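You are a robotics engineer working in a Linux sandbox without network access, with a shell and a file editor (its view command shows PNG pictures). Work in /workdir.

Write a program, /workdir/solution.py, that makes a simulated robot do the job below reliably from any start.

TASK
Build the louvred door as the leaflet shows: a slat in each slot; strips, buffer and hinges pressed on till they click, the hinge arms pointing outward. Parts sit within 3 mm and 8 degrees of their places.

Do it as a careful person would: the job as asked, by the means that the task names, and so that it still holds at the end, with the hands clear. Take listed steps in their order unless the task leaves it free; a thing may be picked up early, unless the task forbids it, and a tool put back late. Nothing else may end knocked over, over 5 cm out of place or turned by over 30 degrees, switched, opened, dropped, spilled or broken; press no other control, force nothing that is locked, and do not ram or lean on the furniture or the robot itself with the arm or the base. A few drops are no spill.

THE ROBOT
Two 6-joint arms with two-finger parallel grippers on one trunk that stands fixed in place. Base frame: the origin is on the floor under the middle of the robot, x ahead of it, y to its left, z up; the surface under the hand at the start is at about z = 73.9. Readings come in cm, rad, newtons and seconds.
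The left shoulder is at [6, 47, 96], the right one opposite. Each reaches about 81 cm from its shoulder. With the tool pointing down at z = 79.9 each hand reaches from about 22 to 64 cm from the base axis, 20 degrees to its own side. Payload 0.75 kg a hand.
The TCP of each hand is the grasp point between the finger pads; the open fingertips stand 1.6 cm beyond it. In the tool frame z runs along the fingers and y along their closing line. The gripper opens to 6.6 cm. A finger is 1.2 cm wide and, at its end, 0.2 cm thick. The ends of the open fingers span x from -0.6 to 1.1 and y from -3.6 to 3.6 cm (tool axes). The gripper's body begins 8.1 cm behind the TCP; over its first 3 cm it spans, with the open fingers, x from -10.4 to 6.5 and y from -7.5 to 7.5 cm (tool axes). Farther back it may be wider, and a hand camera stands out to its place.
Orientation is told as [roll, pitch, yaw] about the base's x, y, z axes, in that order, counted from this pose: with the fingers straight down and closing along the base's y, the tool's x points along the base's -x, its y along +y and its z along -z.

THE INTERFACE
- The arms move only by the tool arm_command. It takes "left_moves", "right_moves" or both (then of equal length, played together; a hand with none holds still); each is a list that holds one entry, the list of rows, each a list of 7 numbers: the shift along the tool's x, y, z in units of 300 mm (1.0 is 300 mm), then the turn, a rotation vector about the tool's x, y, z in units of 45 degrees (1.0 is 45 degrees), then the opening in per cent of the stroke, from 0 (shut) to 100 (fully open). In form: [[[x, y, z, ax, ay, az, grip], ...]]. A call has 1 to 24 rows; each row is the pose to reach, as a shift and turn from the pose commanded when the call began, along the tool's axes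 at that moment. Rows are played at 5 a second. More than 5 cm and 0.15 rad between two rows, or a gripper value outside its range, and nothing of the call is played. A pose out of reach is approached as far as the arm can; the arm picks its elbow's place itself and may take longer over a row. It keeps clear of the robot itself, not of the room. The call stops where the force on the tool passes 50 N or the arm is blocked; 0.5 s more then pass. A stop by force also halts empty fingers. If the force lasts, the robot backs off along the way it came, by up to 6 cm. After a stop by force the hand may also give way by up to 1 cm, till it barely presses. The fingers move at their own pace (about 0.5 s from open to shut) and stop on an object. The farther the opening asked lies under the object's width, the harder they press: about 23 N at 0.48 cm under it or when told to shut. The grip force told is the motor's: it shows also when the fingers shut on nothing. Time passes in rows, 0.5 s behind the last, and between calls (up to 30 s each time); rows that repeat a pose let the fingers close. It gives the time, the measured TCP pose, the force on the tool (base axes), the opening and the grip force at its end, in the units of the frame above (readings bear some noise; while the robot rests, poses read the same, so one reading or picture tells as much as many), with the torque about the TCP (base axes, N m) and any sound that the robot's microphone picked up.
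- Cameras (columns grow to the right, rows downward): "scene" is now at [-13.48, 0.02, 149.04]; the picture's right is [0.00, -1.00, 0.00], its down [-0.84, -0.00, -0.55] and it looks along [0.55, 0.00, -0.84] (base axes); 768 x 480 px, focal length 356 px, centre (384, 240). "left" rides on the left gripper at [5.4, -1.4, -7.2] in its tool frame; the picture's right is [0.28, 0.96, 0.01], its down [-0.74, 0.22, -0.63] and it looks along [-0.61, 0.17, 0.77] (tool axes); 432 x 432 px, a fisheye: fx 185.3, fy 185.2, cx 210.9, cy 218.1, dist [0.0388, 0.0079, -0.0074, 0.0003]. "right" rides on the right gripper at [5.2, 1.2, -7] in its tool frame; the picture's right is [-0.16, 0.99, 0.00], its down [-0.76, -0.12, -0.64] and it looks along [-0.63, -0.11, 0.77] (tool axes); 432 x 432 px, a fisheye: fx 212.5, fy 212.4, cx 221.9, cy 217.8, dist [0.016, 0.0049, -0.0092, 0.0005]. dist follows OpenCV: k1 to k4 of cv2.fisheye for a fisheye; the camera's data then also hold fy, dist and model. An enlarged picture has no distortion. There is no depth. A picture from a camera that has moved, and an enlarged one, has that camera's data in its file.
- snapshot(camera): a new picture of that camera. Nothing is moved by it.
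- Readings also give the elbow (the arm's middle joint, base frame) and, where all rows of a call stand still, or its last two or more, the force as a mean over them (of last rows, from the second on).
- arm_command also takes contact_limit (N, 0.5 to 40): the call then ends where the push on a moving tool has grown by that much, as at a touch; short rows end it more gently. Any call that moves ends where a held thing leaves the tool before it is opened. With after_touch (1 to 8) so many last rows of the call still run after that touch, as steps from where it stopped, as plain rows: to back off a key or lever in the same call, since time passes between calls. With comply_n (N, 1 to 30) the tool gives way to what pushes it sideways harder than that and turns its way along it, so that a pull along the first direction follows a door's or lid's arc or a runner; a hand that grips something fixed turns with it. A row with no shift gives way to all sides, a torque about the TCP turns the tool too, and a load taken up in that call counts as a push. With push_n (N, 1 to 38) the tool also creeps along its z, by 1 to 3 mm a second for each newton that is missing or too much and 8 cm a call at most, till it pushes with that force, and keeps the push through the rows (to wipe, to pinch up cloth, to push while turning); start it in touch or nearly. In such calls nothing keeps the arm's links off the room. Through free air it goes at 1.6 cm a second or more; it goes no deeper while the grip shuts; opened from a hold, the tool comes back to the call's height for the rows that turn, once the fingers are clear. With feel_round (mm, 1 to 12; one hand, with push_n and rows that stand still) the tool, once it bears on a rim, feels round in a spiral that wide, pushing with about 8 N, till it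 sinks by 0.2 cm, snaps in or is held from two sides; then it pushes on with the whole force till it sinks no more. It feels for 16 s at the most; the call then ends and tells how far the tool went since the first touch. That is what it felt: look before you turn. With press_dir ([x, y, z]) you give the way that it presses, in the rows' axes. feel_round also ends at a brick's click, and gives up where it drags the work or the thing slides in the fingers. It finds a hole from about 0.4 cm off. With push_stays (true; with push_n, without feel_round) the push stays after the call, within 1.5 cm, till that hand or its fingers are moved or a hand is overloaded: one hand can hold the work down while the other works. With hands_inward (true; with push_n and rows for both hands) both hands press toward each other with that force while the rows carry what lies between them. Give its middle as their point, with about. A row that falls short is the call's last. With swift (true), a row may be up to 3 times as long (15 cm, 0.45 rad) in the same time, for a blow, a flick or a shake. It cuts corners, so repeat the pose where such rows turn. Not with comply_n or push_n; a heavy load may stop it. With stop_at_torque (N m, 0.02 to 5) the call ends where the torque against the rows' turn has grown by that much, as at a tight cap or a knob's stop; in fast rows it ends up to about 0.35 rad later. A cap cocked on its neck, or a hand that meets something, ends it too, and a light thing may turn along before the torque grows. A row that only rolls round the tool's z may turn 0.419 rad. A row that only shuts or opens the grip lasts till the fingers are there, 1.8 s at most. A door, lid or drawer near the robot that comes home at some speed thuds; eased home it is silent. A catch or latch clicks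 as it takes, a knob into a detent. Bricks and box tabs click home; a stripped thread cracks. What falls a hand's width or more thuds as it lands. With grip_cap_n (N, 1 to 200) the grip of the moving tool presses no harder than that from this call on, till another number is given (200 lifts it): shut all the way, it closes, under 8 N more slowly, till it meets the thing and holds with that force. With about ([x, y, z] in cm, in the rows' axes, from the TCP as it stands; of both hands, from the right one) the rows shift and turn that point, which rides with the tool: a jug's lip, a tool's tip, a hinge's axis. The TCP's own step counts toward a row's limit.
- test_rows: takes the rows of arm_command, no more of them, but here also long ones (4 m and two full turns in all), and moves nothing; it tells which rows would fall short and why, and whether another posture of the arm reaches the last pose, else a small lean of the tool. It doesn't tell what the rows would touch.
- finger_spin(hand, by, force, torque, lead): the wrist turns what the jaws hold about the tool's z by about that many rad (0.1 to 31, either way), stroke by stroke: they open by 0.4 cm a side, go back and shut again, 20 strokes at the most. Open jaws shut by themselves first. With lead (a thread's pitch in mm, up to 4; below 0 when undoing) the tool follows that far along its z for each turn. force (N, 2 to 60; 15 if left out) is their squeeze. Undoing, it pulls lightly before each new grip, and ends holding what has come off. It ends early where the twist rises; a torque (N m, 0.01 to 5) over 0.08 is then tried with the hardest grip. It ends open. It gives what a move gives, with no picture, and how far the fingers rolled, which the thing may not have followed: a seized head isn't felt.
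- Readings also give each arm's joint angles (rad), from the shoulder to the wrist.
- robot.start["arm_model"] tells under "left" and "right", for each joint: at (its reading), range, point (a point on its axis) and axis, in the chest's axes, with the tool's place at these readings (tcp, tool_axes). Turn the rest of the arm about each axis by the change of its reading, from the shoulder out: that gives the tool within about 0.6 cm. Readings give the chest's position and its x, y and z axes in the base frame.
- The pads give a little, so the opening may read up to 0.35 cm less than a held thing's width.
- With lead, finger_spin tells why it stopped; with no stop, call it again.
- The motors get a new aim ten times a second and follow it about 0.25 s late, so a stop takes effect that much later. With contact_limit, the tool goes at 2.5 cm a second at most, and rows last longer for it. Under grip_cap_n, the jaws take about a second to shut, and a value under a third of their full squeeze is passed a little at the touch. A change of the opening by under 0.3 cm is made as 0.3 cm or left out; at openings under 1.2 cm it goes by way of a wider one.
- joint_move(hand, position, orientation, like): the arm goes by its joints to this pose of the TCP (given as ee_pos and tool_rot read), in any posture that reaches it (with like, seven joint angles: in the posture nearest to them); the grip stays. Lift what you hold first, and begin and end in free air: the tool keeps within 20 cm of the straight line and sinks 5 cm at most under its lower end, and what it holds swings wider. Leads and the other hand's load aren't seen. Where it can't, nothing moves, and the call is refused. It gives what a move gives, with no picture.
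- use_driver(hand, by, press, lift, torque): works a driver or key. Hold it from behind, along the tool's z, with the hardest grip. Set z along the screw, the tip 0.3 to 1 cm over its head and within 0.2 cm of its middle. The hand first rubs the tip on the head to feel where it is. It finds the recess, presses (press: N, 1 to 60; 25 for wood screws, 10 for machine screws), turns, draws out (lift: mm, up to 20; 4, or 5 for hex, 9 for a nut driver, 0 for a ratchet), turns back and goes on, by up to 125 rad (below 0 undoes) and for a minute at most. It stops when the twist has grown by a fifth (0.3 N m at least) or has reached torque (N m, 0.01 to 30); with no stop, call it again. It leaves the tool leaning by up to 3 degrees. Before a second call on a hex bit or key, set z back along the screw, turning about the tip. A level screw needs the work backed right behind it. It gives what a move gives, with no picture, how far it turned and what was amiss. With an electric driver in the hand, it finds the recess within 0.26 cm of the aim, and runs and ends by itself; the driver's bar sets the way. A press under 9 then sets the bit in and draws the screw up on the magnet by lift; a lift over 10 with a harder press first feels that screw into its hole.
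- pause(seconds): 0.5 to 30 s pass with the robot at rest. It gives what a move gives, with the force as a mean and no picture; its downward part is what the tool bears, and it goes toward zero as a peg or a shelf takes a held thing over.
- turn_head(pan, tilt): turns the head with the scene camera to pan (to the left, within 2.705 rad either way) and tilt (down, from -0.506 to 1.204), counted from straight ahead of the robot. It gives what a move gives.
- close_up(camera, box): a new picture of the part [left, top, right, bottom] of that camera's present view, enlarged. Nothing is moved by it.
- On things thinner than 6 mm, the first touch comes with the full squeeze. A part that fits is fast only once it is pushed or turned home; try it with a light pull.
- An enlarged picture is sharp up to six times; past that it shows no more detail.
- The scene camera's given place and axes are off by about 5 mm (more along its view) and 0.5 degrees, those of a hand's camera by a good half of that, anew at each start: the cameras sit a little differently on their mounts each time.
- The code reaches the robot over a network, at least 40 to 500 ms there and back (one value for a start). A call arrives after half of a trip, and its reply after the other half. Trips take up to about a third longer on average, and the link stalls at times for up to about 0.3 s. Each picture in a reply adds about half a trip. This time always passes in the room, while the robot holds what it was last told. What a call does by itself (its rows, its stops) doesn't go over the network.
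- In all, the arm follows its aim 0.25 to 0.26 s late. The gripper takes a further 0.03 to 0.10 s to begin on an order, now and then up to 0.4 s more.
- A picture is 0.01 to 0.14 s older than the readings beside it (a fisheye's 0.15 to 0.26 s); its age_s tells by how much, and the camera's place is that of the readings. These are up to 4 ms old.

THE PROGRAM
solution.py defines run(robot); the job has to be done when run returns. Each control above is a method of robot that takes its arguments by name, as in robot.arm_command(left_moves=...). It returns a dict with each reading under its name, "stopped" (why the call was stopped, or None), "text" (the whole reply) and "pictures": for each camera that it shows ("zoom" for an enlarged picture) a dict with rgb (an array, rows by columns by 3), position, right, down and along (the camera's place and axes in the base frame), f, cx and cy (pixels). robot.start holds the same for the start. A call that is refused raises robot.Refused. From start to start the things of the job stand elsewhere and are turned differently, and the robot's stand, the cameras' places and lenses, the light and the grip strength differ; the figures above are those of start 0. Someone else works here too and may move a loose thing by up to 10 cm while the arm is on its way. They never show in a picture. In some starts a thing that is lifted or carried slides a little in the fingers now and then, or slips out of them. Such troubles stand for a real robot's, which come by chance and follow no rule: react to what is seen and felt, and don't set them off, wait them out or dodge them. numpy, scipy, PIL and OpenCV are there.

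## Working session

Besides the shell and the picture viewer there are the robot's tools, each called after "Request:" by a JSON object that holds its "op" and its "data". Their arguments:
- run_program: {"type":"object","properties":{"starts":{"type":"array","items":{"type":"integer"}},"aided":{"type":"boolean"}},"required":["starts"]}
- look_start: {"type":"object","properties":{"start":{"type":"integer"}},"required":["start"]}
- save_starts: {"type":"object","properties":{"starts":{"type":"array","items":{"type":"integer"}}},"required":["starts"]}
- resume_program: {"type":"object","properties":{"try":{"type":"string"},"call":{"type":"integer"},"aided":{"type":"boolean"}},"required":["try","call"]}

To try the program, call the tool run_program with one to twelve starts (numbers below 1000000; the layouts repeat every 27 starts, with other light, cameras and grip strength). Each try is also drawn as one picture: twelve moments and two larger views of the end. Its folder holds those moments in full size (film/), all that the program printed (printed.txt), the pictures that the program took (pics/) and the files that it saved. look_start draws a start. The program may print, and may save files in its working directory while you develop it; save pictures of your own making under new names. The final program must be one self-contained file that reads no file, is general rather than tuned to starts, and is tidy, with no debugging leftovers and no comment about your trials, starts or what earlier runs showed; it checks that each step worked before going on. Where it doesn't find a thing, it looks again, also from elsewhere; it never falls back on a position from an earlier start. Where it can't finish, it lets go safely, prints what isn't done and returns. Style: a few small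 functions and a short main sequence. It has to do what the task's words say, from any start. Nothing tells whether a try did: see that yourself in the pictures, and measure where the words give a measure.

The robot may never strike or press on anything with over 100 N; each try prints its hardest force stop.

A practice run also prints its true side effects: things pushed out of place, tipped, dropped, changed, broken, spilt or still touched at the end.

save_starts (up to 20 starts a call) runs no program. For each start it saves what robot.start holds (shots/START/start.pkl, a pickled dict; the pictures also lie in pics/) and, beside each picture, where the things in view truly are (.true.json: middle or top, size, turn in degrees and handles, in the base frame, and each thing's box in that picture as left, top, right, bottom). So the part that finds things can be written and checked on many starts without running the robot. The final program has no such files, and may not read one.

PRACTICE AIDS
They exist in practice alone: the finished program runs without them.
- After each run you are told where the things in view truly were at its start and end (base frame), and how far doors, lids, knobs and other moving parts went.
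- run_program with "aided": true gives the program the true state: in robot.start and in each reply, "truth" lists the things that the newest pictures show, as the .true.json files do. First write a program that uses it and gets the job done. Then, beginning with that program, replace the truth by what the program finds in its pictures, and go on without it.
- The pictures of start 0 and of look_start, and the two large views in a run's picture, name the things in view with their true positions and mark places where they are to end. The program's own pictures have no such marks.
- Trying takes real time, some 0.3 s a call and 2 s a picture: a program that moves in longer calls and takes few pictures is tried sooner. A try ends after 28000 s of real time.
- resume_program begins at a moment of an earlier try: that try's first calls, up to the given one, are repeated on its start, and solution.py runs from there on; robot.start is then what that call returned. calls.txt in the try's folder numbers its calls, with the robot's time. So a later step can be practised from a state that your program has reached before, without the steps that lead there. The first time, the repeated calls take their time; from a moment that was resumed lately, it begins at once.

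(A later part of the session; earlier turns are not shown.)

```bash
cd /workdir && ls && wc -l src/*.py
```

```text
__pycache__
arm_obs.pkl
bak
build.py
bundle.py
dev.py
e1.py
e2.py
e3.py
e4.py
ed.py
exp_app.py
exp_base.py
exp_cal.py
exp_press.py
exp_slats.py
final.py
hard10.pkl
hard17.pkl
lg.sh
mont.py
o1
o2
pics
runs
shots
slips.py
sol_dev.py
solution.py
src
st.py
start0
t1.py
t10.py
t11.py
t12.py
t13.py
t13.sh
t14.py
t15.py
t16.py
t17.py
t18.py
t19.py
t2.py
t20.py
t21.py
t22.py
t23.py
t24.py
t25.py
t26.py
t27.py
t28.py
t29.py
t3.py
t30.py
t31.py
t32.py
t33.py
t4.py
t5.py
t6.py
t7.py
t8.py
t9.py
v
v.png
   82 src/a_geom.py
  326 src/b_vision.py
   97 src/c_shapes.py
  155 src/d_arm.py
  254 src/e_cell.py
  147 src/f_plan.py
  331 src/g_find.py
  354 src/h_skills.py
   61 src/z_main.py
 1807 total
```

```bash
cd /workdir && cat src/a_geom.py src/b_vision.py src/c_shapes.py
```

```text
"""Builds the louvred door: slats, cover strips, hinges, buffer, in the leaflet's order.

Lengths are in cm, poses are 4x4 matrices in the base frame. Things are found by fitting
edge models to the pictures, and every grasp and insertion is aimed by such a fit.
"""
import collections
import contextlib
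import functools
import itertools

import cv2
import numpy as np
from scipy import ndimage
from scipy.linalg import block_diag
from scipy.spatial import ConvexHull
from scipy.spatial.transform import Rotation

X, Y, Z = np.eye(3)
DEG = np.pi / 180
RANDOM = np.random.default_rng(0)


class Failed(Exception):
    """A step did not work."""


class Lost(Exception):
    """There is no way to go on."""


# ---------------------------------------------------------------- poses

def unit(v):
    return v / (np.linalg.norm(v, axis=-1, keepdims=True) + 1e-12)


def size(v):
    return np.linalg.norm(v, axis=-1)


def pose(p=(0, 0, 0), R=np.eye(3)):
    T = np.eye(4)
    T[:3, :3], T[:3, 3] = R, p
    return T


def shift(x=0, y=0, z=0):
    return pose((x, y, z))


def turn(vector):
    return pose(R=cv2.Rodrigues(np.asarray(vector, float))[0])


def scaling(k):
    return np.diag([k, k, k, 1.0])


def inv(T):
    return np.linalg.inv(T)


def apply(T, points):
    return points @ T[..., :3, :3].mT + (T[:3, 3] if T.ndim == 2 else T[..., None, :3, 3])


def twist(T):
    """Shift and rotation vector of a pose."""
    return np.r_[T[:3, 3], Rotation.from_matrix(T[:3, :3]).as_rotvec()]


def untwist(v):
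    return pose(v[:3]) @ turn(v[3:])


def scatter(sigma, count):
    """Random steps, from small ones up to about sigma."""
    twists = RANDOM.normal(0, sigma, (count, 6)) * RANDOM.uniform(0.1, 1, (count, 1))
    steps = np.tile(np.eye(4), (count, 1, 1))
    steps[:, :3, :3], steps[:, :3, 3] = Rotation.from_rotvec(twists[:, 3:]).as_matrix(), twists[:, :3]
    return steps


# ---------------------------------------------------------------- edge models

NO_EDGES = (None, None, None)


class Shape:
    """Sample points on the edges of a thing, and the convex solids that it fills.

    A sample holds its place, the edge's direction, the normals of the two faces that meet
    there, the radius that the edge is rounded by, and whether it shows inside the outline too.
    """

    def __init__(self, step=0.3, short_step=None):
        self.step, self.short_step, self.samples, self.solids, self.hulls = step, short_step, np.zeros((0, 14)), [], []
        self.skin, self.dots = np.zeros((0, 3)), np.zeros((0, 3))

    def line(self, a, b, n1, n2, radius=0.0, crease=True):
        a, b = np.asarray(a, float), np.asarray(b, float)
        count = max(1, round(size(b - a) / (self.short_step if self.short_step and size(b - a) < 4 else self.step)))
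        places = a + np.outer((np.arange(count) + 0.5) / count, b - a)
        rest = np.tile(np.r_[unit(b - a), n1, n2, radius, crease], (count, 1))
        self.samples = np.r_[self.samples, np.c_[places, rest]]

    def outline(self, points, normal=Z):
        """Lines drawn on a face."""
            self.line(a, b, normal, normal)

    def dot(self, x, y, z, radius):
        """A black disc on a top face."""
        self.outline(ring(x, y, z, radius, 14, closed=True))
        self.dots = np.r_[self.dots, [(x, y, z)]]

    def solid(self, foot, top, radius=0.0):
        """The convex solid between two rings; its skin is a sparse set of points along its edges."""
        self.solids.append(np.unique(ConvexHull(np.r_[foot, top]).equations.round(3), axis=0) - [0, 0, 0, radius])
        middle = (foot + top).mean(0) / 2
        foot, top = (r + radius * np.sign(r - middle) for r in (foot[::len(foot) // 8 + 1], top[::len(top) // 8 + 1]))
        edges = zip(np.r_[foot, foot, top], np.r_[np.roll(foot, 1, 0), top, np.roll(top, 1, 0)])
        self.hulls.append(np.concatenate([np.linspace(a, b, int(size(b - a) / (5 * self.step)) + 1, False) for a, b in edges]))
        self.skin = np.unique(np.r_[self.skin, self.hulls[-1]], axis=0)
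        return self

    def prism(self, foot, top, radius=0.0, creases=NO_EDGES):
        """A solid with its edges; creases: for foot, sides and top (None: no edges)."""
        both = np.r_[foot, top]
        self.solid(foot, top, radius)
        up = unit(np.cross(top[1] - top[0], top[2] - top[1]))
        up = up * np.sign(up @ (top[0] - foot[0]))
        sides = unit(np.cross(np.roll(foot, -1, 0) - foot, top - foot))
        sides *= np.sign(np.sum(sides * (foot - both.mean(0)), 1))[:, None]
        for i in range(len(foot)):
            edges = ((foot[i - 1], foot[i], -up), (foot[i], top[i], sides[i]), (top[i - 1], top[i], up))
            for (a, b, normal), crease in zip(edges, creases):
                if crease is not None:
                    self.line(a, b, normal, sides[i - 1], radius, crease)

    def box(self, xs, ys, zs, radius=0.0, creases=NO_EDGES):
        xs, ys, zs = ((lo + radius, hi - radius) for lo, hi in (xs, ys, zs))
        self.prism(rectangle(xs, ys, zs[0]), rectangle(xs, ys, zs[1]), radius, creases)
        return self

    def scaled(self, k, edges=True):
        s = Shape()
        s.samples = self.samples[:None if edges else 0] * np.r_[k, k, k, np.ones(9), k, 1]
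        s.solids = [planes * [1, 1, 1, k] for planes in self.solids]
        s.skin, s.dots, s.hulls = self.skin * k, self.dots * k, [hull * k for hull in self.hulls]
        return s


def rectangle(xs, ys, z):
    return np.array([(xs[0], ys[0], z), (xs[1], ys[0], z), (xs[1], ys[1], z), (xs[0], ys[1], z)], float)


def ring(x, y, z, radius, count=20, closed=False):
    a = np.arange(count + closed) * 2 * np.pi / count
    return np.c_[np.cos(a), np.sin(a), 0 * a] * radius / np.cos(np.pi / count) + [x, y, z]


def hidden(points, scene):
    """Which points (camera frame) lie behind one of the scene's (shape, pose in the camera frame)."""
    out = np.zeros(len(points), bool)
    end = 1 - 0.25 / np.linalg.norm(points, axis=1)
    for shape, T in scene:
        back = inv(T)
        rays = points @ back[:3, :3].T
        for planes in shape.solids:
            rate = rays @ planes[:, :3].T + 1e-9
            at = -(planes @ back[:, 3] + 0.03) / rate
            enter = np.where(rate < 0, at, 0).max(1)
            out |= (enter > 0) & (enter < np.minimum(np.where(rate > 0, at, 1).min(1), end))
    return out


def clearance(shape, points):
    """How far the nearest of the points (or of each set of them) lies outside a shape."""
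    flat = np.c_[points.reshape(-1, 3), np.ones(points.size // 3)].T.astype(np.float32, order="C")
    least = np.min([(planes.astype(np.float32) @ flat).max(0) for planes in shape.solids], 0)
    return least.reshape(points.shape[:-1]).min(-1)


def gap(a, b, T):
    """The room between shapes a and b, where b lies at T (or at each of many T) in a's frame."""
    return np.minimum(clearance(a, apply(T, b.skin)), clearance(b, apply(inv(T), a.skin)))


# ---------------------------------------------------------------- pictures

def hue(tone):
    return tone - tone.mean(-1, keepdims=True)


class View:
    """A picture, its camera's true pose (eye), the arm that it rides on, and the arms' bodies at that time."""

    def __init__(self, picture):
        self.rgb = picture["rgb"]
        self.told = pose(picture["position"], Rotation.from_matrix(
            np.c_[picture["right"], picture["down"], picture["along"]]).as_matrix())
        self.eye, self.arm, self.bodies = self.told, None, []
        self.f = np.array([picture["f"], picture.get("fy", picture["f"])])
        self.centre = np.array([picture["cx"], picture["cy"]]) - 0.5
        self.dist = picture.get("dist")
        self.size = np.array(self.rgb.shape[1::-1])
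        self.tone = cv2.GaussianBlur(np.log(self.rgb.astype(np.float32) + 40), (0, 0), 0.8)
        self._distances = None

    def project(self, P):
        if self.dist is None:
            return P[..., :2] / P[..., 2:].clip(1e-3) * self.f + self.centre
        r = np.linalg.norm(P[..., :2], axis=-1, keepdims=True) + 1e-9
        a = np.arctan2(r, P[..., 2:]).clip(0, 1.4)
        return P[..., :2] / r * a * np.polyval(np.r_[self.dist[::-1], 1], a * a) * self.f + self.centre

    def rays(self, uv):
        """Directions in the base frame."""
        xy = (uv - self.centre) / self.f
        r = size(xy)[..., None] + 1e-9
        angles = np.linspace(0, 1.4, 200)
        a = np.arctan(r) if self.dist is None else np.interp(r, angles * np.polyval(np.r_[self.dist[::-1], 1], angles ** 2), angles)
        return np.concatenate([xy / r * np.sin(a), np.cos(a)], -1) @ self.eye[:3, :3].T

    def ground(self, uv, height):
        """Where the pixels' rays come down to a height."""
        rays = self.rays(uv)
        return self.eye[:3, 3] + rays * ((height - self.eye[2, 3]) / rays[..., 2].clip(None, -0.05))[..., None]

    def pixels(self, points):
        return self.project(apply(inv(self.eye), points))

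    def at(self, image, uv):
        ij = np.round(uv).astype(int).clip(0, self.size - 1)
        return image[ij[..., 1], ij[..., 0]]

    def covered(self, scene, spare=3):
        """Which pixels a scene of (shape, pose) covers, with some to spare."""
        mask = np.zeros(self.size[::-1], np.uint8)
        for P in (apply(inv(self.eye) @ T, hull) for shape, T in scene for hull in shape.hulls):
            P = P[unit(P)[:, 2] > 0.2]
            if len(P):
                cv2.fillConvexPoly(mask, cv2.convexHull(self.project(P).round().astype(np.int32)), 1)
        return cv2.dilate(mask, np.ones((3, 3)), iterations=spare) > 0

    def bench(self):
        """The tone of the bench, which is what shows warmest."""
        tones = self.tone[::4, ::4]
        cool = tones[..., 2] - tones[..., 0]
        return np.median(tones[cool <= np.quantile(cool, 0.3)], 0)

    def paints(self):
        """How well each pixel suits each paint (0 to 1)."""
        def ramp(v, lo, hi):
            return ((v - lo) / (hi - lo)).clip(0, 1)

        cool = self.tone[..., 2] - self.tone[..., 0]
        pale, light = size(hue(self.tone - self.bench)) / size(hue(self.bench)), self.tone[..., 2] - self.bench[2]
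        blue = ramp(cool, 0.15, 0.3)
        shade = cv2.dilate(self.tone[..., 2] * (blue > 0.5), np.ones((21, 21))) - self.tone[..., 2]
        warm = size(hue(self.tone)) / size(hue(self.bench)) * (cool < 0)
        return {"blue": blue, "lit blue": blue * ramp(shade, 0.35, 0.15), "white": ramp(pale, 0.3, 0.5) * ramp(light, 0.15, 0.35) * (1 - blue),
                "grey": ramp(pale, 0.55, 0.8) * (1 - blue), "steel": ramp(pale, -0.2, 0.3) * (1 - blue),
                "wood": ramp(warm, 0.3, 0.5)}

    def segments(self):
        """Straight edges, as pairs of pixels."""
        channels = (110 * (self.tone.mean(2) - 3.6), 128 + 120 * (self.tone[..., 2] - self.tone[..., 0]))
        found = [cv2.createLineSegmentDetector(quant=1.0).detect(c.clip(0, 255).astype(np.uint8))[0] for c in channels]
        return np.concatenate([np.zeros((0, 2, 2))] + [f.reshape(-1, 2, 2) for f in found if f is not None])

    def shows(self, uv, margin=6):
        inside = np.all((uv > margin) & (uv < self.size - 1 - margin), axis=-1)
        if self.dist is None:
            return inside
        return inside & (np.linalg.norm(uv - self.centre, axis=-1) < self.size[0] / 2 - margin)

    def read(self, image, uv):
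        uv = uv.astype(np.float32)
        return cv2.remap(image, uv[..., 0], uv[..., 1], cv2.INTER_LINEAR, borderMode=cv2.BORDER_REPLICATE)

    def edge_distance(self, uv, normals):
        """Pixels from each place to the nearest edge that runs about the same way."""
        if self._distances is None:
            gx, gy = (cv2.Sobel(self.tone, cv2.CV_32F, *d) * 125 for d in ((1, 0), (0, 1)))
            edges = cv2.Canny(gx.astype(np.int16), gy.astype(np.int16), 14, 28, L2gradient=True) > 0
            way = np.arctan2(2 * (gx * gy).sum(2), (gx * gx - gy * gy).sum(2))
            self._distances = np.array([cv2.distanceTransform(
                (~(edges & (np.cos(way - k * np.pi / 4) > 0.72))).astype(np.uint8), cv2.DIST_L2, 3) for k in range(8)])
        way = np.round(np.arctan2(normals[..., 1], normals[..., 0]) * 8 / np.pi).astype(int) % 8
        ij = np.round(uv).astype(int).clip(0, self.size - 1)
        return self._distances[way, ij[..., 1], ij[..., 0]].clip(0, 100)

    def edge_offset(self, uv, normals, reach):
        """Pixels along each normal to the likeliest edge, and how clear that edge is (0 to 1)."""
        steps = np.arange(-np.ceil(reach) - 2, np.ceil(reach) + 3)
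        lines = uv[:, None] + steps[:, None] * normals[:, None]
        along = normals[:, None, ::-1] * [1, -1]
        tones = sum(self.read(self.tone, lines + k * along) for k in (-1.5, 0, 1.5)) / 3
        g = np.sqrt(np.mean((tones[:, 2:] - tones[:, :-2]) ** 2, 2)) / 2
        a, b, c = g[:, :-2], g[:, 1:-1], g[:, 2:]
        offsets = steps[2:-2] + (c - a) / (2 * (2 * b - a - c).clip(1e-6))
        clear = ((b > a) & (b >= c)) * ((b - 0.006) / (b + 0.015)).clip(0)
        best = np.arange(len(uv)), np.argmax(clear * np.exp(-(steps[2:-2] / reach) ** 2), 1)
        return offsets[best].clip(-99, 99), clear[best]

    def edges(self, shape, T, scene=()):
        """The edges seen of a shape at T in the camera frame: places, directions, and which are outline."""
        P, along, n1, n2, radius, crease = np.split(shape.samples, [3, 6, 9, 12, 13], 1)
        eye = unit(inv(T)[:3, 3] - P)
        f1, f2 = np.sum(n1 * eye, 1), np.sum(n2 * eye, 1)
        rim = f1 * f2 < 0
        along = np.where(np.sum(np.cross(eye, along) * (n1 + n2), 1, keepdims=True) < 0, -along, along)
        P = P + radius * unit(np.where(rim[:, None], np.cross(eye, along), n1 + n2))
        seen = rim | ((np.minimum(f1, f2) > 0) & (np.maximum(f1, f2) > 0.15) & (crease[:, 0] > 0))
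        seen &= self.shows(self.project(apply(T, P))) & (np.abs(np.sum(along * eye, 1)) < 0.96)
        seen[seen] = ~hidden(apply(T, P[seen]), scene or [(shape, T)])
        return P[seen], along[seen], rim[seen]

    def place(self, T, P, along):
        """Pixels and pixel normals of edge samples."""
        uv = self.project(apply(T, P))
        return uv, unit(self.project(apply(T, P + 0.01 * along)) - uv)[:, ::-1] * [1, -1]


class Fit:
    """Fits numbers x to pictures; they are expected at zero, within sigma or with that covariance.

    scenes(x) gives for each view a list of (shape, pose in the camera frame).
    """

    def __init__(self, views, scenes, sigma):
        self.views, self.scenes = views, scenes
        self.root = np.diag(sigma) if np.ndim(sigma) == 1 else np.linalg.cholesky(sigma)
        self.z = np.zeros(len(sigma))

    @property
    def x(self):
        return self.root @ self.z

    def linearise(self):
        """For each shape seen: its samples' labels, the view, pixels, normals, and how the pixels move per sigma."""
        nudged = [self.scenes(self.x + 1e-3 * step) for step in self.root.T]
        for i, (view, scene) in enumerate(zip(self.views, self.scenes(self.x))):
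            for j, (shape, T) in enumerate(scene):
                P, along, _ = view.edges(shape, T, scene) if len(shape.samples) else ([], [], [])
                if len(P):
                    uv, normals = view.place(T, P, along)
                    moved = view.project(np.array([apply(other[i][j][1], P) for other in nudged]))
                    yield np.outer(np.ones(len(P)), [i, j, 0]) + np.outer(along[:, 1] ** 2 > 0.9, Z), view, uv, normals, (moved - uv) * 1e3

    def search(self, rounds=7, count=1200):
        """A coarse random search that narrows down on the best match."""
        terms = [(view, uv[::k], normals[::k], slope[:, ::k])
                 for _, view, uv, normals, slope in self.linearise() for k in [len(uv) // 120 + 1]]
        if not terms:
            return self
        slopes = np.concatenate([term[3] for term in terms], 1).reshape(len(self.z), -1)
        ways, gains, _ = np.linalg.svd(slopes, full_matrices=False)
        ways = ways[:, gains > min(8, gains[0] / 2)]
        tries = 1.2 * RANDOM.standard_normal((count, ways.shape[1])) @ ways.T
        for tolerance in np.geomspace(5, 1.5, rounds):
            score = -0.5 * np.sum((tries + self.z) ** 2, 1)
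            for view, uv, normals, slope in terms:
                d = view.edge_distance(uv + np.tensordot(tries, slope, 1), normals)
                score += np.sum(1 / (1 + (d / tolerance) ** 2), 1)
            elite = tries[np.argsort(-score)[:count // 20]]
            a, b, c = elite[RANDOM.integers(len(elite), size=(3, count))]
            tries = np.r_[elite, a + (b - c) * RANDOM.uniform(0.1, 0.6, (count, 1))]
        self.z = self.z + elite[0]
        return self

    def refine(self, reaches=(5, 3, 2, 1.5)):
        """Least squares on the nearest edges; then hits tells how well each sample is borne out."""
        for reach in reaches:
            terms = [(labels, np.einsum("knd,nd->nk", slope, normals), *view.edge_offset(uv, normals, reach))
                     for labels, view, uv, normals, slope in self.linearise()]
            step = np.zeros(len(self.z))
            for tolerance in reach * np.array([1, 0.7, 0.5, 0.35, 0.35]):
                H, g = np.eye(len(step)), -self.z
                for _, J, offset, clear in terms:
                    w = clear / (1 + ((offset - J @ step) / tolerance) ** 2) / (0.5 + tolerance) ** 2
                    H, g = H + (J.T * w) @ J, g + (J.T * w) @ offset
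                step = np.linalg.solve(H, g)
            self.z = self.z + step
        self.spread = self.root @ inv(H) @ self.root.T
        self.labels = np.concatenate([np.zeros((0, 3))] + [term[0] for term in terms])
        self.hits = np.concatenate([[]] + [(clear > 0.15) * np.exp(-((offset - J @ step) / 1.2) ** 2)
                                           for _, J, offset, clear in terms])
        self.score = self.hits.sum() - self.z @ self.z
        return self

    def match(self, index):
        """The share of a shape's visible edges that the pictures bear out."""
        hits = self.hits[self.labels[:, 1] == index]
        return hits.sum() / (len(hits) + 3)

    def worst_match(self, index):
        """The same for the view, or the direction (lengthwise or not), that bears it out least."""
        views, shapes, lengthwise = self.labels.T
        groups = [views == i for i in range(len(self.views))] + [lengthwise == i for i in (0, 1)]
        return min((hits.sum() + 7) / (len(hits) + 10) for hits in (self.hits[group & (shapes == index)] for group in groups))



# ---------------------------------------------------------------- the kit, at its nominal size

FRAME_HEIGHT = 3.4
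SLOT_LEAN = 35 * DEG
SLOT_PITCH = 3.0
FINGER_END = np.array([(-0.17, 0, 1.63), (0.8, 0, 1.63)])
PINCH = np.array([0.32, 0, 1.25])


def frame_shape():
    """Origin in the middle of the top face; the slots lean toward +x, the hinges go on at +y."""
    s = Shape(0.5)
    s.box((-16.5, 16.5), (-12.3, 12.3), (-FRAME_HEIGHT, 0), creases=(False, False, True))
    s.solids = []
    slots = SLOT_PITCH * np.arange(8)
    for k in (-1, 1):
        s.box((-16.5, 16.5), sorted((7 * k, 12.3 * k)), (-FRAME_HEIGHT, 0))
        s.box(sorted((13.5 * k, 16.5 * k)), (-7, 7), (-FRAME_HEIGHT, 0))
        mouths = [(x + dx, k * y, 0) for x in slots for dx, y in ((-9.97, 7), (-9.97, 8), (-8.86, 8), (-8.86, 7))]
        s.outline([(-13.5, 0, 0), (-13.5, 7 * k, 0), *mouths, (13.5, 7 * k, 0), (13.5, 0, 0)])
        s.outline([(-13.5, 7 * k, -FRAME_HEIGHT), (13.5, 7 * k, -FRAME_HEIGHT)], -k * Y)
        s.outline([(13.5 * k, -7, -FRAME_HEIGHT), (13.5 * k, 7, -FRAME_HEIGHT)], -k * X)
        s.outline(ring(10.5 * k, 10.3, 0, 1.35, closed=True))
        for y in (-7.8, 7.8):
            s.prism(ring(14.3 * k, y, 0, 0.29, 10), ring(14.3 * k, y, 0.8, 0.29, 10), creases=(None, False, None))
    s.dot(0, -10.3, 0, 0.55)
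    return s


def slat_shape():
    """Origin in the middle; its length runs along y, its width along z."""
    s = Shape(0.35, 0.14)
    s.box((-0.3, 0.3), (-7.9, 7.9), (-1.6, 1.6), 0.2, creases=(False,) * 3)
    return s


def strip_shape():
    """Origin in the middle of the underside; its length runs along y."""
    s = Shape(0.5, 0.15)
    s.box((-0.8, 0.8), (-15.3, 15.3), (0, 0.5), creases=(False, False, True))
    s.box((-0.72, 0.72), (-12.8, 12.8), (0.35, 1.55), 0.15, creases=(None, False, True))
    for y in (-14.3, 14.3):
        s.dot(0, y, 0.5, 0.35)
    return s


def hinge_shape():
    """Origin under the plate, on the cup's axis; the arm points along +y."""
    s = Shape(0.25)
    s.prism(ring(0, 0, -1.12, 1.28), ring(0, 0, 0, 1.28), creases=(False, False, None))
    s.box((-2.4, 2.4), (-1.18, 1.18), (0, 0.12), creases=(False, None, False))
    s.box((-0.56, 0.56), (-0.62, 0.36), (0.12, 1.57), creases=(None, False, None))
    s.box((-0.78, 0.78), (-0.75, 4.64), (1.57, 2.88), 0.1, creases=(True, True, True))
    for dot in ((0, 1.89, 2.88, 0.345), (0, 3.7, 2.88, 0.345), (-1.8, 0, 0.12, 0.3), (1.8, 0, 0.12, 0.3)):
        s.dot(*dot)
    return s


def buffer_shape():
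    """Origin under the body, where the peg begins; the black tip points along +z."""
    s = Shape(0.15)
    s.prism(ring(0, 0, -0.95, 0.35, 14), ring(0, 0, 0, 0.35, 14), 0.15, (False, False, None))
    s.prism(ring(0, 0, 0.05, 0.75, 24), ring(0, 0, 1.15, 0.75, 24), 0.05, (True, False, True))
    s.prism(ring(0, 0, 1.2, 0.25, 14), ring(0, 0, 1.56, 0.25, 14), 0.25, (None, False, False))
    s.outline(ring(0, 0, 1.21, 0.5, 14, closed=True))
    s.dots = np.array([(0, 0, 1.7)])
    return s


@functools.cache
def gripper_shape(width, edges=None):
    """The gripper in the tool frame; with edges=False, the outline of the fingers' ends is sampled."""
    s = Shape()
    for k in (-1, 1):
        tip, waist, bulge, root = (rectangle(xs, k * (width / 2 + np.array(ys)), z) for xs, ys, z in (
            ((-0.17, 0.8), (0.02, 0.195), 1.63), ((-1.63, 1.63), (0.42, 2.02), -2.5),
            ((-2.6, 3.0), (0.6, 3.0), -4.0), ((-2.8, 3.0), (0.8, 3.0), -7.6)))
        s.step = 0.15
        s.prism(waist, tip, creases=(None, edges, edges))
        s.step = 0.5
        s.solid(waist, bulge)
        s.solid(bulge, root)
    s.box((-4.2, 2.5), (-3.0, 3.0), (-22, -10.2))
    s.step = 0.3
    s.box((-2.6, 2.6), (-8.0, 8.0), (-12.5, -7.6)).box((4.0, 7.0), (-2.8, 2.8), (-11.4, -7.8))
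    s.solid(rectangle((-11.0, -5.6), (-2.9, 2.9), -9.5), rectangle((-12.5, -3.6), (-2.9, 2.9), -14.5))
    s.skin = np.r_[s.skin, rectangle((4.0, 6.8), (-2.7, 2.7), -5.6)]
    return s


FRAME, SLAT, STRIP, HINGE, BUFFER = frame_shape(), slat_shape(), strip_shape(), hinge_shape(), buffer_shape()
HOLDER = Shape(0.5).box((-3.5, 3.5), (-13.5, 13.5), (-0.85, 0.85), creases=(True, False, True))
RACK_BAY = Shape(1).box((-1.7, 1.7), (-6, 6), (-2.4, -1.7)).box((-1.7, 1.7), (-6, -4.6), (-2.4, -0.4)).box((-1.7, 1.7), (4.6, 6), (-2.4, -0.4))
LINK = Shape(1).box((-2.5, 2.5), (-3, 3), (-2, 31))
```

```bash
cd /workdir && cat src/d_arm.py src/e_cell.py
```

```text
# ---------------------------------------------------------------- the arms

UPPER_ARM, FOREARM, HAND, ELBOW_BEND, STROKE = 30.594, 30.0, 19.97, 0.1965, 6.6
AXES = (Z, Y, Y, Z, Y, Z)
JOINT_RANGE = np.array([(-3.0, -1.8, 0.4, -3.03, 0.15, -3.03), (3.0, 1.22, 3.0, 3.03, 2.2, 3.03)])
JOINT_OFFSET = np.array([0.018, 0.008, 0.01, 0.045, 0.028, 0.028])
DEAD_BAND = np.array([0.0015, 0.011, 0.0055, 0.0015, 0.0015, 0.0015])
SAG = np.array([0, 0.02, 0.006, 0, 0, 0])
STIFFNESS = 100 * np.array([70, 235, 250, 55, 85, 10])
HAND_PLAY = np.repeat([0.08, 0.004], 3)


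class Controls:
    """Calls the robot's controls, and counts the clicks that are heard meanwhile."""

    def __init__(self, robot):
        self.robot, self.start, self.clicks = robot, robot.start, 0

    def call(self, control, **arguments):
        try:
            reply = getattr(self.robot, control)(**arguments)
        except self.robot.Refused as refusal:
            raise Failed(f"{control} was refused: {refusal}") from None
        self.clicks += any(word in str(reply.get("heard")) for word in ("snap", "click"))
        return reply

    def snapshot(self, camera):
        return self.call("snapshot", camera=camera)["pictures"][camera]


class Arm:
    """One arm. Its joint angles q are the true ones: the readings plus the offsets found for them."""

    def __init__(self, robot, name):
        self.robot, self.name, self.side = robot, name, 1 if name == "left" else -1
        self.shoulder = np.add(robot.start["chest position"], robot.start["arm_model"][name]["point"][1])
        self.offset, self.way, self.trim, self.opening = np.zeros(6), np.zeros(6), np.eye(4), STROKE
        self.note(robot.start)
        self.command, self.benches = self.read, []
        self.mount = inv(self.hand) @ View(robot.start["pictures"][name]).told

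    def note(self, reply):
        self.reply, self.width = reply, reply[self.name + "_width"]
        self.read = np.delete(reply[self.name + "_joint angles"], 2) * [-self.side, 1, 1, -self.side, 1, -self.side]

    @property
    def q(self):
        return self.read + self.offset

    @property
    def hand(self):
        return self.fk(self.q) @ self.trim

    pose = hand

    def links(self, q):
        """The poses at the six joints and at the TCP."""
        T, poses = pose(self.shoulder), []
        for axis, angle, length in zip(AXES, q + [0, ELBOW_BEND, -ELBOW_BEND, 0, 0, 0],
                                       (0, UPPER_ARM, FOREARM, 0, 0, HAND)):
            poses.append(T @ turn(axis * angle))
            T = poses[-1] @ shift(z=length)
        return np.array(poses + [T])

    def fk(self, q):
        return self.links(q)[-1]

    def ik(self, T):
        """Joint angles for one hand pose or many; out of reach, the elbow comes out stretched."""
        T = T @ inv(self.trim)
        wrist = T[..., :3, 3] - HAND * T[..., :3, 2] - self.shoulder
        elbow = np.arccos(np.clip((size(wrist) ** 2 - UPPER_ARM ** 2 - FOREARM ** 2) / (2 * UPPER_ARM * FOREARM), -1, 1))
        pan = np.arctan2(wrist[..., 1], wrist[..., 0])
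        lift = np.arccos(unit(wrist)[..., 2]) - np.arctan2(np.sin(elbow), UPPER_ARM / FOREARM + np.cos(elbow))
        forearm = Rotation.from_euler("ZY", np.c_[pan.ravel(), (lift + elbow).ravel()]).as_matrix()
        M = forearm.reshape(*pan.shape, 3, 3).mT @ T[..., :3, :3]
        return np.stack([pan, lift - ELBOW_BEND, elbow + ELBOW_BEND, np.arctan2(M[..., 1, 2], M[..., 0, 2]),
                         np.arccos(M[..., 2, 2].clip(-1, 1)), np.arctan2(M[..., 2, 1], -M[..., 2, 0])], -1)

    def margin(self, T):
        """How far the joints stay from their limits at these hand poses."""
        read = self.ik(T) - self.offset
        return np.minimum(read - JOINT_RANGE[0], JOINT_RANGE[1] - read).min(-1)

    def send(self, commands, pace=1.0):
        """Plays joint commands as rows."""
        poses = [self.fk(self.command)]
        for a, b in zip([self.command] + commands, commands):
            for count in itertools.count(1):
                steps = [self.fk(q) for q in np.linspace(a, b, count + 1)]
                strides = np.array([twist(inv(u) @ v) for u, v in zip(steps, steps[1:])])
                if size(strides[:, :3]).max() < 4.8 * pace and size(strides[:, 3:]).max() < 0.14 * pace:
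                    break
            poses += steps[1:]
        for first in range(0, len(poses) - 1, 20):
            rows = [[*(twist(inv(poses[first]) @ T) / np.repeat([30, 45 * DEG], 3)).tolist(), 100 * self.opening / STROKE]
                    for T in poses[first + 1:first + 21]]
            self.note(self.robot.call("arm_command", **{self.name + "_moves": [rows]}))
            trace(self)
            if self.reply["stopped"]:
                self.command = self.read - SAG
                raise Failed(f"the {self.name} arm stopped: {self.reply['stopped']}")
        self.command = commands[-1]

    def play(self, path, pace=1.0, free=True):
        """Goes through joint angles, leading each joint by its dead band. A free move ends without contact."""
        commands, before = [], self.read
        for a, b in zip([self.q, *path], path):
            way = np.where(np.abs(b - a) > 0.002, np.sign(b - a), self.way)
            if np.any(way != self.way):
                commands.append(([self.command] + commands)[-1] + (way - self.way) * DEAD_BAND)
            commands.append(b - self.offset - SAG + way * DEAD_BAND)
            self.way = way
        self.send(commands + commands[-1:], pace)
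        if free:
            stuck = np.abs(self.read - before) < 0.0015
            self.way = np.where(stuck, ((self.command - self.read + SAG) / DEAD_BAND).clip(-1, 1), self.way)
            self.command = self.read - SAG + self.way * DEAD_BAND

    def slide(self, goal, free=True):
        """Moves the hand along a straight line; the shorter that is, the slower."""
        step = twist(inv(self.hand) @ goal)
        shares = np.linspace(0, 1, int(size(step[:3]) / 2) + 2)[1:]
        path = self.ik(np.array([self.hand @ untwist(step * k) for k in shares]))
        self.play(list(path), np.clip(size(step[:3]) / 10, 0.09, 0.25), free)

    def press(self, point, most):
        """Presses a point straight down, harder and harder, till there is a click. Each joint gives its own share."""
        rest, clicks, first = self.command, self.robot.clicks, self.hand[:3, 3]
        levers = np.array([np.cross(point - T[:3, 3], -Z) @ T[:3, :3] @ axis for T, axis in zip(self.links(self.q), AXES)])
        with contextlib.suppress(Failed):
            for force in most * np.array([0.2, 0.42, 0.6, 0.73, 0.83, 0.92, 1]):
                felt = size(self.reply.get(self.name + "_mean force", self.reply[self.name + "_contact_force"]))
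                log("   press", force, felt, self.robot.clicks > clicks, self.hand[:3, 3] - first)
                if self.robot.clicks > clicks or felt > 45 or size(self.hand[:3, 3] - first) > 1.2:
                    break
                self.send([rest + force * levers / STIFFNESS] * 3)
            self.send([rest])

    def grip(self, opening):
        """Sets the fingers; where the jolt of their touch stops them, they are told once more."""
        self.opening = float(np.clip(opening, 0, STROKE))
        try:
            self.send([self.command] * 3)
        except Failed:
            self.send([self.command] * 3)

    def view(self):
        self.note(self.robot.call("pause", seconds=0.5))
        view = View(self.robot.snapshot(self.name))
        self.benches += [view.bench] * (len(self.benches) < 7)
        view.eye, view.arm, view.bench = self.hand @ self.mount, self, np.median(self.benches, 0)
        return view


# ---------------------------------------------------------------- what is where

TABLE_HEIGHT = 73.9
WORK_AREA = np.array([(17, -66), (82, 66)])
SCENE_CAMERA_ERROR = np.array([0.5, 0.5, 0.9, 0.009, 0.009, 0.009])
MOUNT_ERROR = np.array([0.4, 0.4, 0.2, 0.005, 0.005, 0.005])
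FRAME_PLAY = np.array([0.2, 0.2, 0.05, 0.002, 0.002, 0.01])
TOOL_DOWN = turn(Y * np.pi)


class Thing:
    """A shape somewhere: its place is in the base frame, or in that of its holder (an arm or the door frame)."""

    def __init__(self, name, shape, place):
        self.name, self.shape, self.bulk, self.place = name, shape, shape.scaled(1, False), place
        self.kind = self.holder = self.grasp = self.width = None
        self.doubtful = False

    @property
    def pose(self):
        return self.holder.pose @ self.place if self.holder else self.place

    @property
    def skin(self):
        return apply(self.pose, self.shape.skin)

    def taken(self, arm, grasp, width):
        self.name, self.holder, self.place, self.grasp, self.width = self.kind.name, arm, inv(grasp), grasp, width

    def nudged(self, step):
        """Its place after a step about its origin (base axes), or about the pinch point (tool axes) if held."""
        pivot = PINCH if self.holder else self.place[:3, 3]
        return pose(pivot) @ step @ pose(-pivot) @ self.place


def scene_of(things):
    return [(thing.bulk, thing.pose) for thing in things]


class Cell:
    """The robot and all that it knows of the bench."""

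    def __init__(self, robot):
        self.robot = Controls(robot)
        self.arms = [Arm(self.robot, "left"), Arm(self.robot, "right")]
        self.scale, self.table, self.camera_fix = 1.0, TABLE_HEIGHT, np.eye(4)
        self.overview, self.frame, self.kinds, self.parts, self.fixtures = None, None, {}, [], []
        self.leads, self.mishaps = [], 0
        trunk = Shape(1).box((-40, 18), (-65, 65), (77, 84.3))
        for arm in self.arms:
            trunk.box((-12, 15), arm.shoulder[1] + np.array([-9, 9]), (84, 99))
        self.trunk = Thing("trunk", trunk, pose())

    def other(self, arm):
        return self.arms[arm is self.arms[0]]

    def things(self):
        return [self.trunk] + [self.frame] * bool(self.frame) + self.parts + self.fixtures

    def held_by(self, *holders):
        return [part for part in self.parts if part.holder in holders]

    def bodies(self, *arms):
        """The grippers, then the links."""
        return ([(gripper_shape(round(arm.width, 1)), arm.hand) for arm in arms]
                + [(LINK, T) for arm in arms for T in arm.links(arm.q)[1:3]])

    def hand_view(self, arm):
        view = arm.view()
        view.bodies = self.bodies(*self.arms)
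        return view

    def close_up(self, left, top, width):
        box = [round(v) for v in (left, top, left + width, top + width / 1.6)]
        return self.robot.call("close_up", camera="scene", box=box)["pictures"]["zoom"]

    def scene_view(self, picture):
        view = View(picture)
        view.eye, view.bodies = self.camera_fix @ view.told, self.bodies(*self.arms)
        view.bench = (self.overview or view).bench
        return view

    def zoom(self, points):
        """An enlarged scene picture that holds these points."""
        uv = self.overview.pixels(points)
        half = np.array([1.6, 1]) * np.clip((np.ptp(uv, axis=0) / [1.6, 1]).max() / 2 + 4, 40, 240)
        middle = np.clip((uv.min(0) + uv.max(0)) / 2, half, self.overview.size - half)
        return self.scene_view(self.close_up(*middle - half, 2 * half[0]))

    def panorama(self):
        """The whole work area, put together from enlarged scene pictures."""
        uv = self.overview.pixels(rectangle(*WORK_AREA.T, self.table))
        width = 8 * min(np.ceil(np.ptp(uv[:, 0]) / 24), self.overview.size[0] // 24)
        whole = np.array([3 * width, 2 * width / 1.6])
        left, top = np.round(np.clip((uv.min(0) + uv.max(0) - whole) / 2 - [0, 25], 0, self.overview.size - whole))
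        tiles = [[self.close_up(left + i * width, top + j * width / 1.6, width) for i in range(3)] for j in range(2)]
        return self.scene_view({**tiles[0][0], "rgb": np.vstack([np.hstack([t["rgb"] for t in row]) for row in tiles])})

    def fit(self, loose, views, live=True):
        """A fit of the loose things, each with its sigma. Live views show the hands as they are now, and fit them too."""
        def scenes(x):
            steps = [untwist(v) for v in x.reshape(-1, 6)]
            hands = {arm: T @ step for (arm, T), step in zip(wrists.items(), steps[len(loose):])}
            world = [(thing.shape, hands.get(thing.holder, np.eye(4)) @ thing.nudged(step))
                     for thing, step in zip(loose, steps)]
            world += [(gripper_shape(round(arm.width, 1)), T) for arm, T in hands.items()] + still
            backs = [inv(hands[view.arm] @ view.arm.mount if view.arm in hands else view.eye) for view in views]
            return [[(shape, back @ T) for shape, T in world + view.bodies[len(hands):]] for view, back in zip(views, backs)]

        wrists = {arm: arm.fk(arm.q) for arm in self.arms if live}
        still = scene_of(thing for thing in self.things() if thing not in loose)
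        return Fit(views, scenes, np.concatenate([*loose.values()] + [HAND_PLAY] * len(wrists)))

    def accept(self, loose, fit):
        steps = [untwist(v) for v in fit.x.reshape(-1, 6)]
        for thing, step in zip(loose, steps):
            thing.place = thing.nudged(step)
        for arm, step in zip(self.arms, steps[len(loose):]):
            arm.trim = step

    def varied(self, costs):
        """Costs with a share of chance that grows with each mishap, so that another way is tried."""
        return costs + RANDOM.exponential(2 * self.mishaps, np.shape(costs)[-1])

    def room(self, arm, shape, poses, but=()):
        """The room that a shape moved by this arm has at each of these poses."""
        others = scene_of(thing for thing in self.things() if thing.holder is not arm and thing not in but)
        points = apply(poses, shape.skin)
        least = points[..., 2].min(1) - self.table
        for other, T in others + self.bodies(self.other(arm)):
            corners = apply(T, other.skin)
            near = np.maximum(points.min(1) - corners.max(0), corners.min(0) - points.max(1)).max(1) < least.clip(0, 8)
            if near.any():
                least[near] = np.minimum(least[near], gap(other, shape, inv(T) @ poses[near]))
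        return least

    def hand_room(self, arm, hands):
        """The same for the gripper as it is, with what it holds, and for the forearm."""
        forearms = np.array([arm.links(q)[2] for q in arm.ik(hands)]).reshape(-1, 4, 4)
        moved = [(gripper_shape(round(arm.width, 1)), hands), (LINK, forearms)]
        moved += [(part.bulk, hands @ part.place) for part in self.held_by(arm)]
        return np.min([self.room(arm, shape, poses) for shape, poses in moved], 0)


def travel(cell, arm, goal):
    """Takes the hand to a pose on a way through free air, by detours where it needs them."""
    def raised(q, by):
        return np.clip(q + np.array([0, -1, 0.3, 0, 0.5, 0]) * by, *(JOINT_RANGE + arm.offset + [[0.03], [-0.03]]))

    def lack(path):
        legs = [np.linspace(a, b, int(np.abs(b - a).max() / 0.07) + 2) for a, b in zip([start] + path, path)]
        hands = np.array([arm.fk(q) for q in np.concatenate(legs)])
        room = cell.hand_room(arm, hands)
        wanted = [room[i] - 0.3 + 0.2 * size(hands[:, :3, 3] - hands[i, :3, 3]) for i in (0, -1)]
        return max(0, np.max(np.min(wanted, 0).clip(None, 4) - room))

    start, end = arm.q, arm.ik(goal)
    ways = [[end]] + [[raised(start, a), raised(end, b), end] for a, b in ((0, 0.15), (0.15, 0), (0.15, 0.15), (0.3, 0.3))]
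    for _ in range(30):
        middle = raised((start + end) / 2 + RANDOM.normal(0, 0.3, 6), 0.3)
        ways.append([raised(start, RANDOM.uniform(0, 0.2)), middle, raised(end, RANDOM.uniform(0, 0.2)), end])
    tried = []
    for path in ways:
        tried.append(lack(path))
        if tried[-1] == 0:
            break
    if min(tried) > 1.5:
        raise Failed(f"the {arm.name} arm has no free way")
    arm.play(ways[np.argmin(tried)])


def park(cell, *arms):
    for arm in arms:
        goal = shift(24, 54 * arm.side, 110) @ TOOL_DOWN
        if size(arm.ik(goal) - arm.q) > 0.2:
            travel(cell, arm, goal)


def vantages(cell, arm, point, distance, tilt=0.35, count=300):
    """Hand poses in free air from which the hand's camera sees a point."""
    hands = []
    for _ in range(count):
        R = turn([*RANDOM.normal(0, tilt, 2), 0]) @ turn(Z * RANDOM.uniform(-np.pi, np.pi)) @ TOOL_DOWN
        ray = unit(np.array([RANDOM.uniform(-0.45, 0), RANDOM.uniform(-0.3, 0.3), 1]))
        hands.append(pose(point) @ R @ pose(-arm.mount[:3, 3] - ray * distance * RANDOM.uniform(1, 1.5)))
    hands = np.array(hands)
    hands = hands[arm.margin(hands) > 0.12]
    return hands[cell.hand_room(arm, hands) > 5]


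def tour(cell, arm):
    """Pictures of the frame from postures that differ much, and the joint angles of each."""
    hands, views, postures = vantages(cell, arm, cell.frame.pose[:3, 3] + 6 * arm.side * Y, 20), [], []
    for _ in range(min(6, len(hands))):
        apart = np.min([size(arm.ik(hands) - q) for q in postures] + [np.full(len(hands), 1.3)], 0)
        travel(cell, arm, hands[np.argmax(apart - 0.2 * size(arm.ik(hands) - arm.q))])
        views.append(arm.view())
        postures.append(arm.read)
    park(cell, arm)
    return views, postures


def find_mount(arm, views):
    """Finds how the hand's camera sits, from the outline of the open fingers."""
    def fit_from(first):
        return Fit(views, lambda x: [[(fingers, inv(first @ untwist(x)))]] * len(views), MOUNT_ERROR).search().refine()

    fingers, firsts = gripper_shape(STROKE, False), [arm.mount @ shift(z=z) for z in np.linspace(-1.6, 1.6, 9)]
    fit, first = max(((fit_from(first), first) for first in firsts), key=lambda pair: pair[0].match(0))
    log("mount", fit.match(0), twist(inv(arm.mount) @ first @ untwist(fit.x)))
    arm.mount = first @ untwist(fit.x)


def calibrate(cell):
    """Finds the joints' offsets, the scene camera's true place and the kit's size from views of the frame."""
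    def frame_at(x):
        return pose(x[18:21]) @ cell.frame.place @ turn(Z * x[21]) @ scaling(cell.scale + x[22])

    def camera_fix(x):
        return cell.overview.told @ untwist(x[12:18]) @ inv(cell.overview.told)

    def learn(view, read=None):
        def scenes(step):
            x, arm = mean + step[:23], view.arm
            if not arm:
                return [[(FRAME, inv(camera_fix(x) @ view.told) @ frame_at(x))]]
            hand = arm.fk(read + x[6 * cell.arms.index(arm):][:6]) @ untwist(step[23:])
            return [[(FRAME, inv(hand @ arm.mount) @ frame_at(x)), (gripper_shape(STROKE), inv(arm.mount))]]

        fit = Fit([view], scenes, block_diag(spread, np.diag(HAND_PLAY ** 2))).search().refine()
        log("learn", view.arm and view.arm.name, fit.match(0), len(fit.hits))
        if fit.match(0) > 0.55:
            mean[:], spread[:] = mean + fit.x[:23], fit.spread[:23, :23]
        return fit.match(0)

    mean = np.zeros(23)
    spread = np.diag(np.r_[JOINT_OFFSET, JOINT_OFFSET, SCENE_CAMERA_ERROR, 1.5, 1.2, 1.2, 0.015, 0.025] ** 2)
    before = learn(cell.zoom(cell.frame.skin))
    tours = [tour(cell, arm) for arm in cell.arms]
    if learn(cell.zoom(cell.frame.skin)) < max(0.55, 0.85 * before):
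        raise Failed("the door frame has been moved")
    for arm, (views, postures) in zip(cell.arms, tours):
        find_mount(arm, views[::2])
        if sum(learn(*shot) > 0.55 for shot in zip(views, postures)) < 4:
            raise Failed(f"the {arm.name} camera does not make out the door frame")
    cell.arms[0].offset, cell.arms[1].offset = mean[:6], mean[6:12]
    cell.camera_fix, place = camera_fix(mean), frame_at(mean)
    cell.overview.eye = cell.camera_fix @ cell.overview.told
    cell.scale += mean[22]
    cell.frame = Thing("frame", FRAME.scaled(cell.scale), place @ scaling(1 / cell.scale))
    cell.table = place[2, 3] - FRAME_HEIGHT * cell.scale
    log("calibrated", mean, cell.scale, cell.table, twist(cell.frame.place))
```

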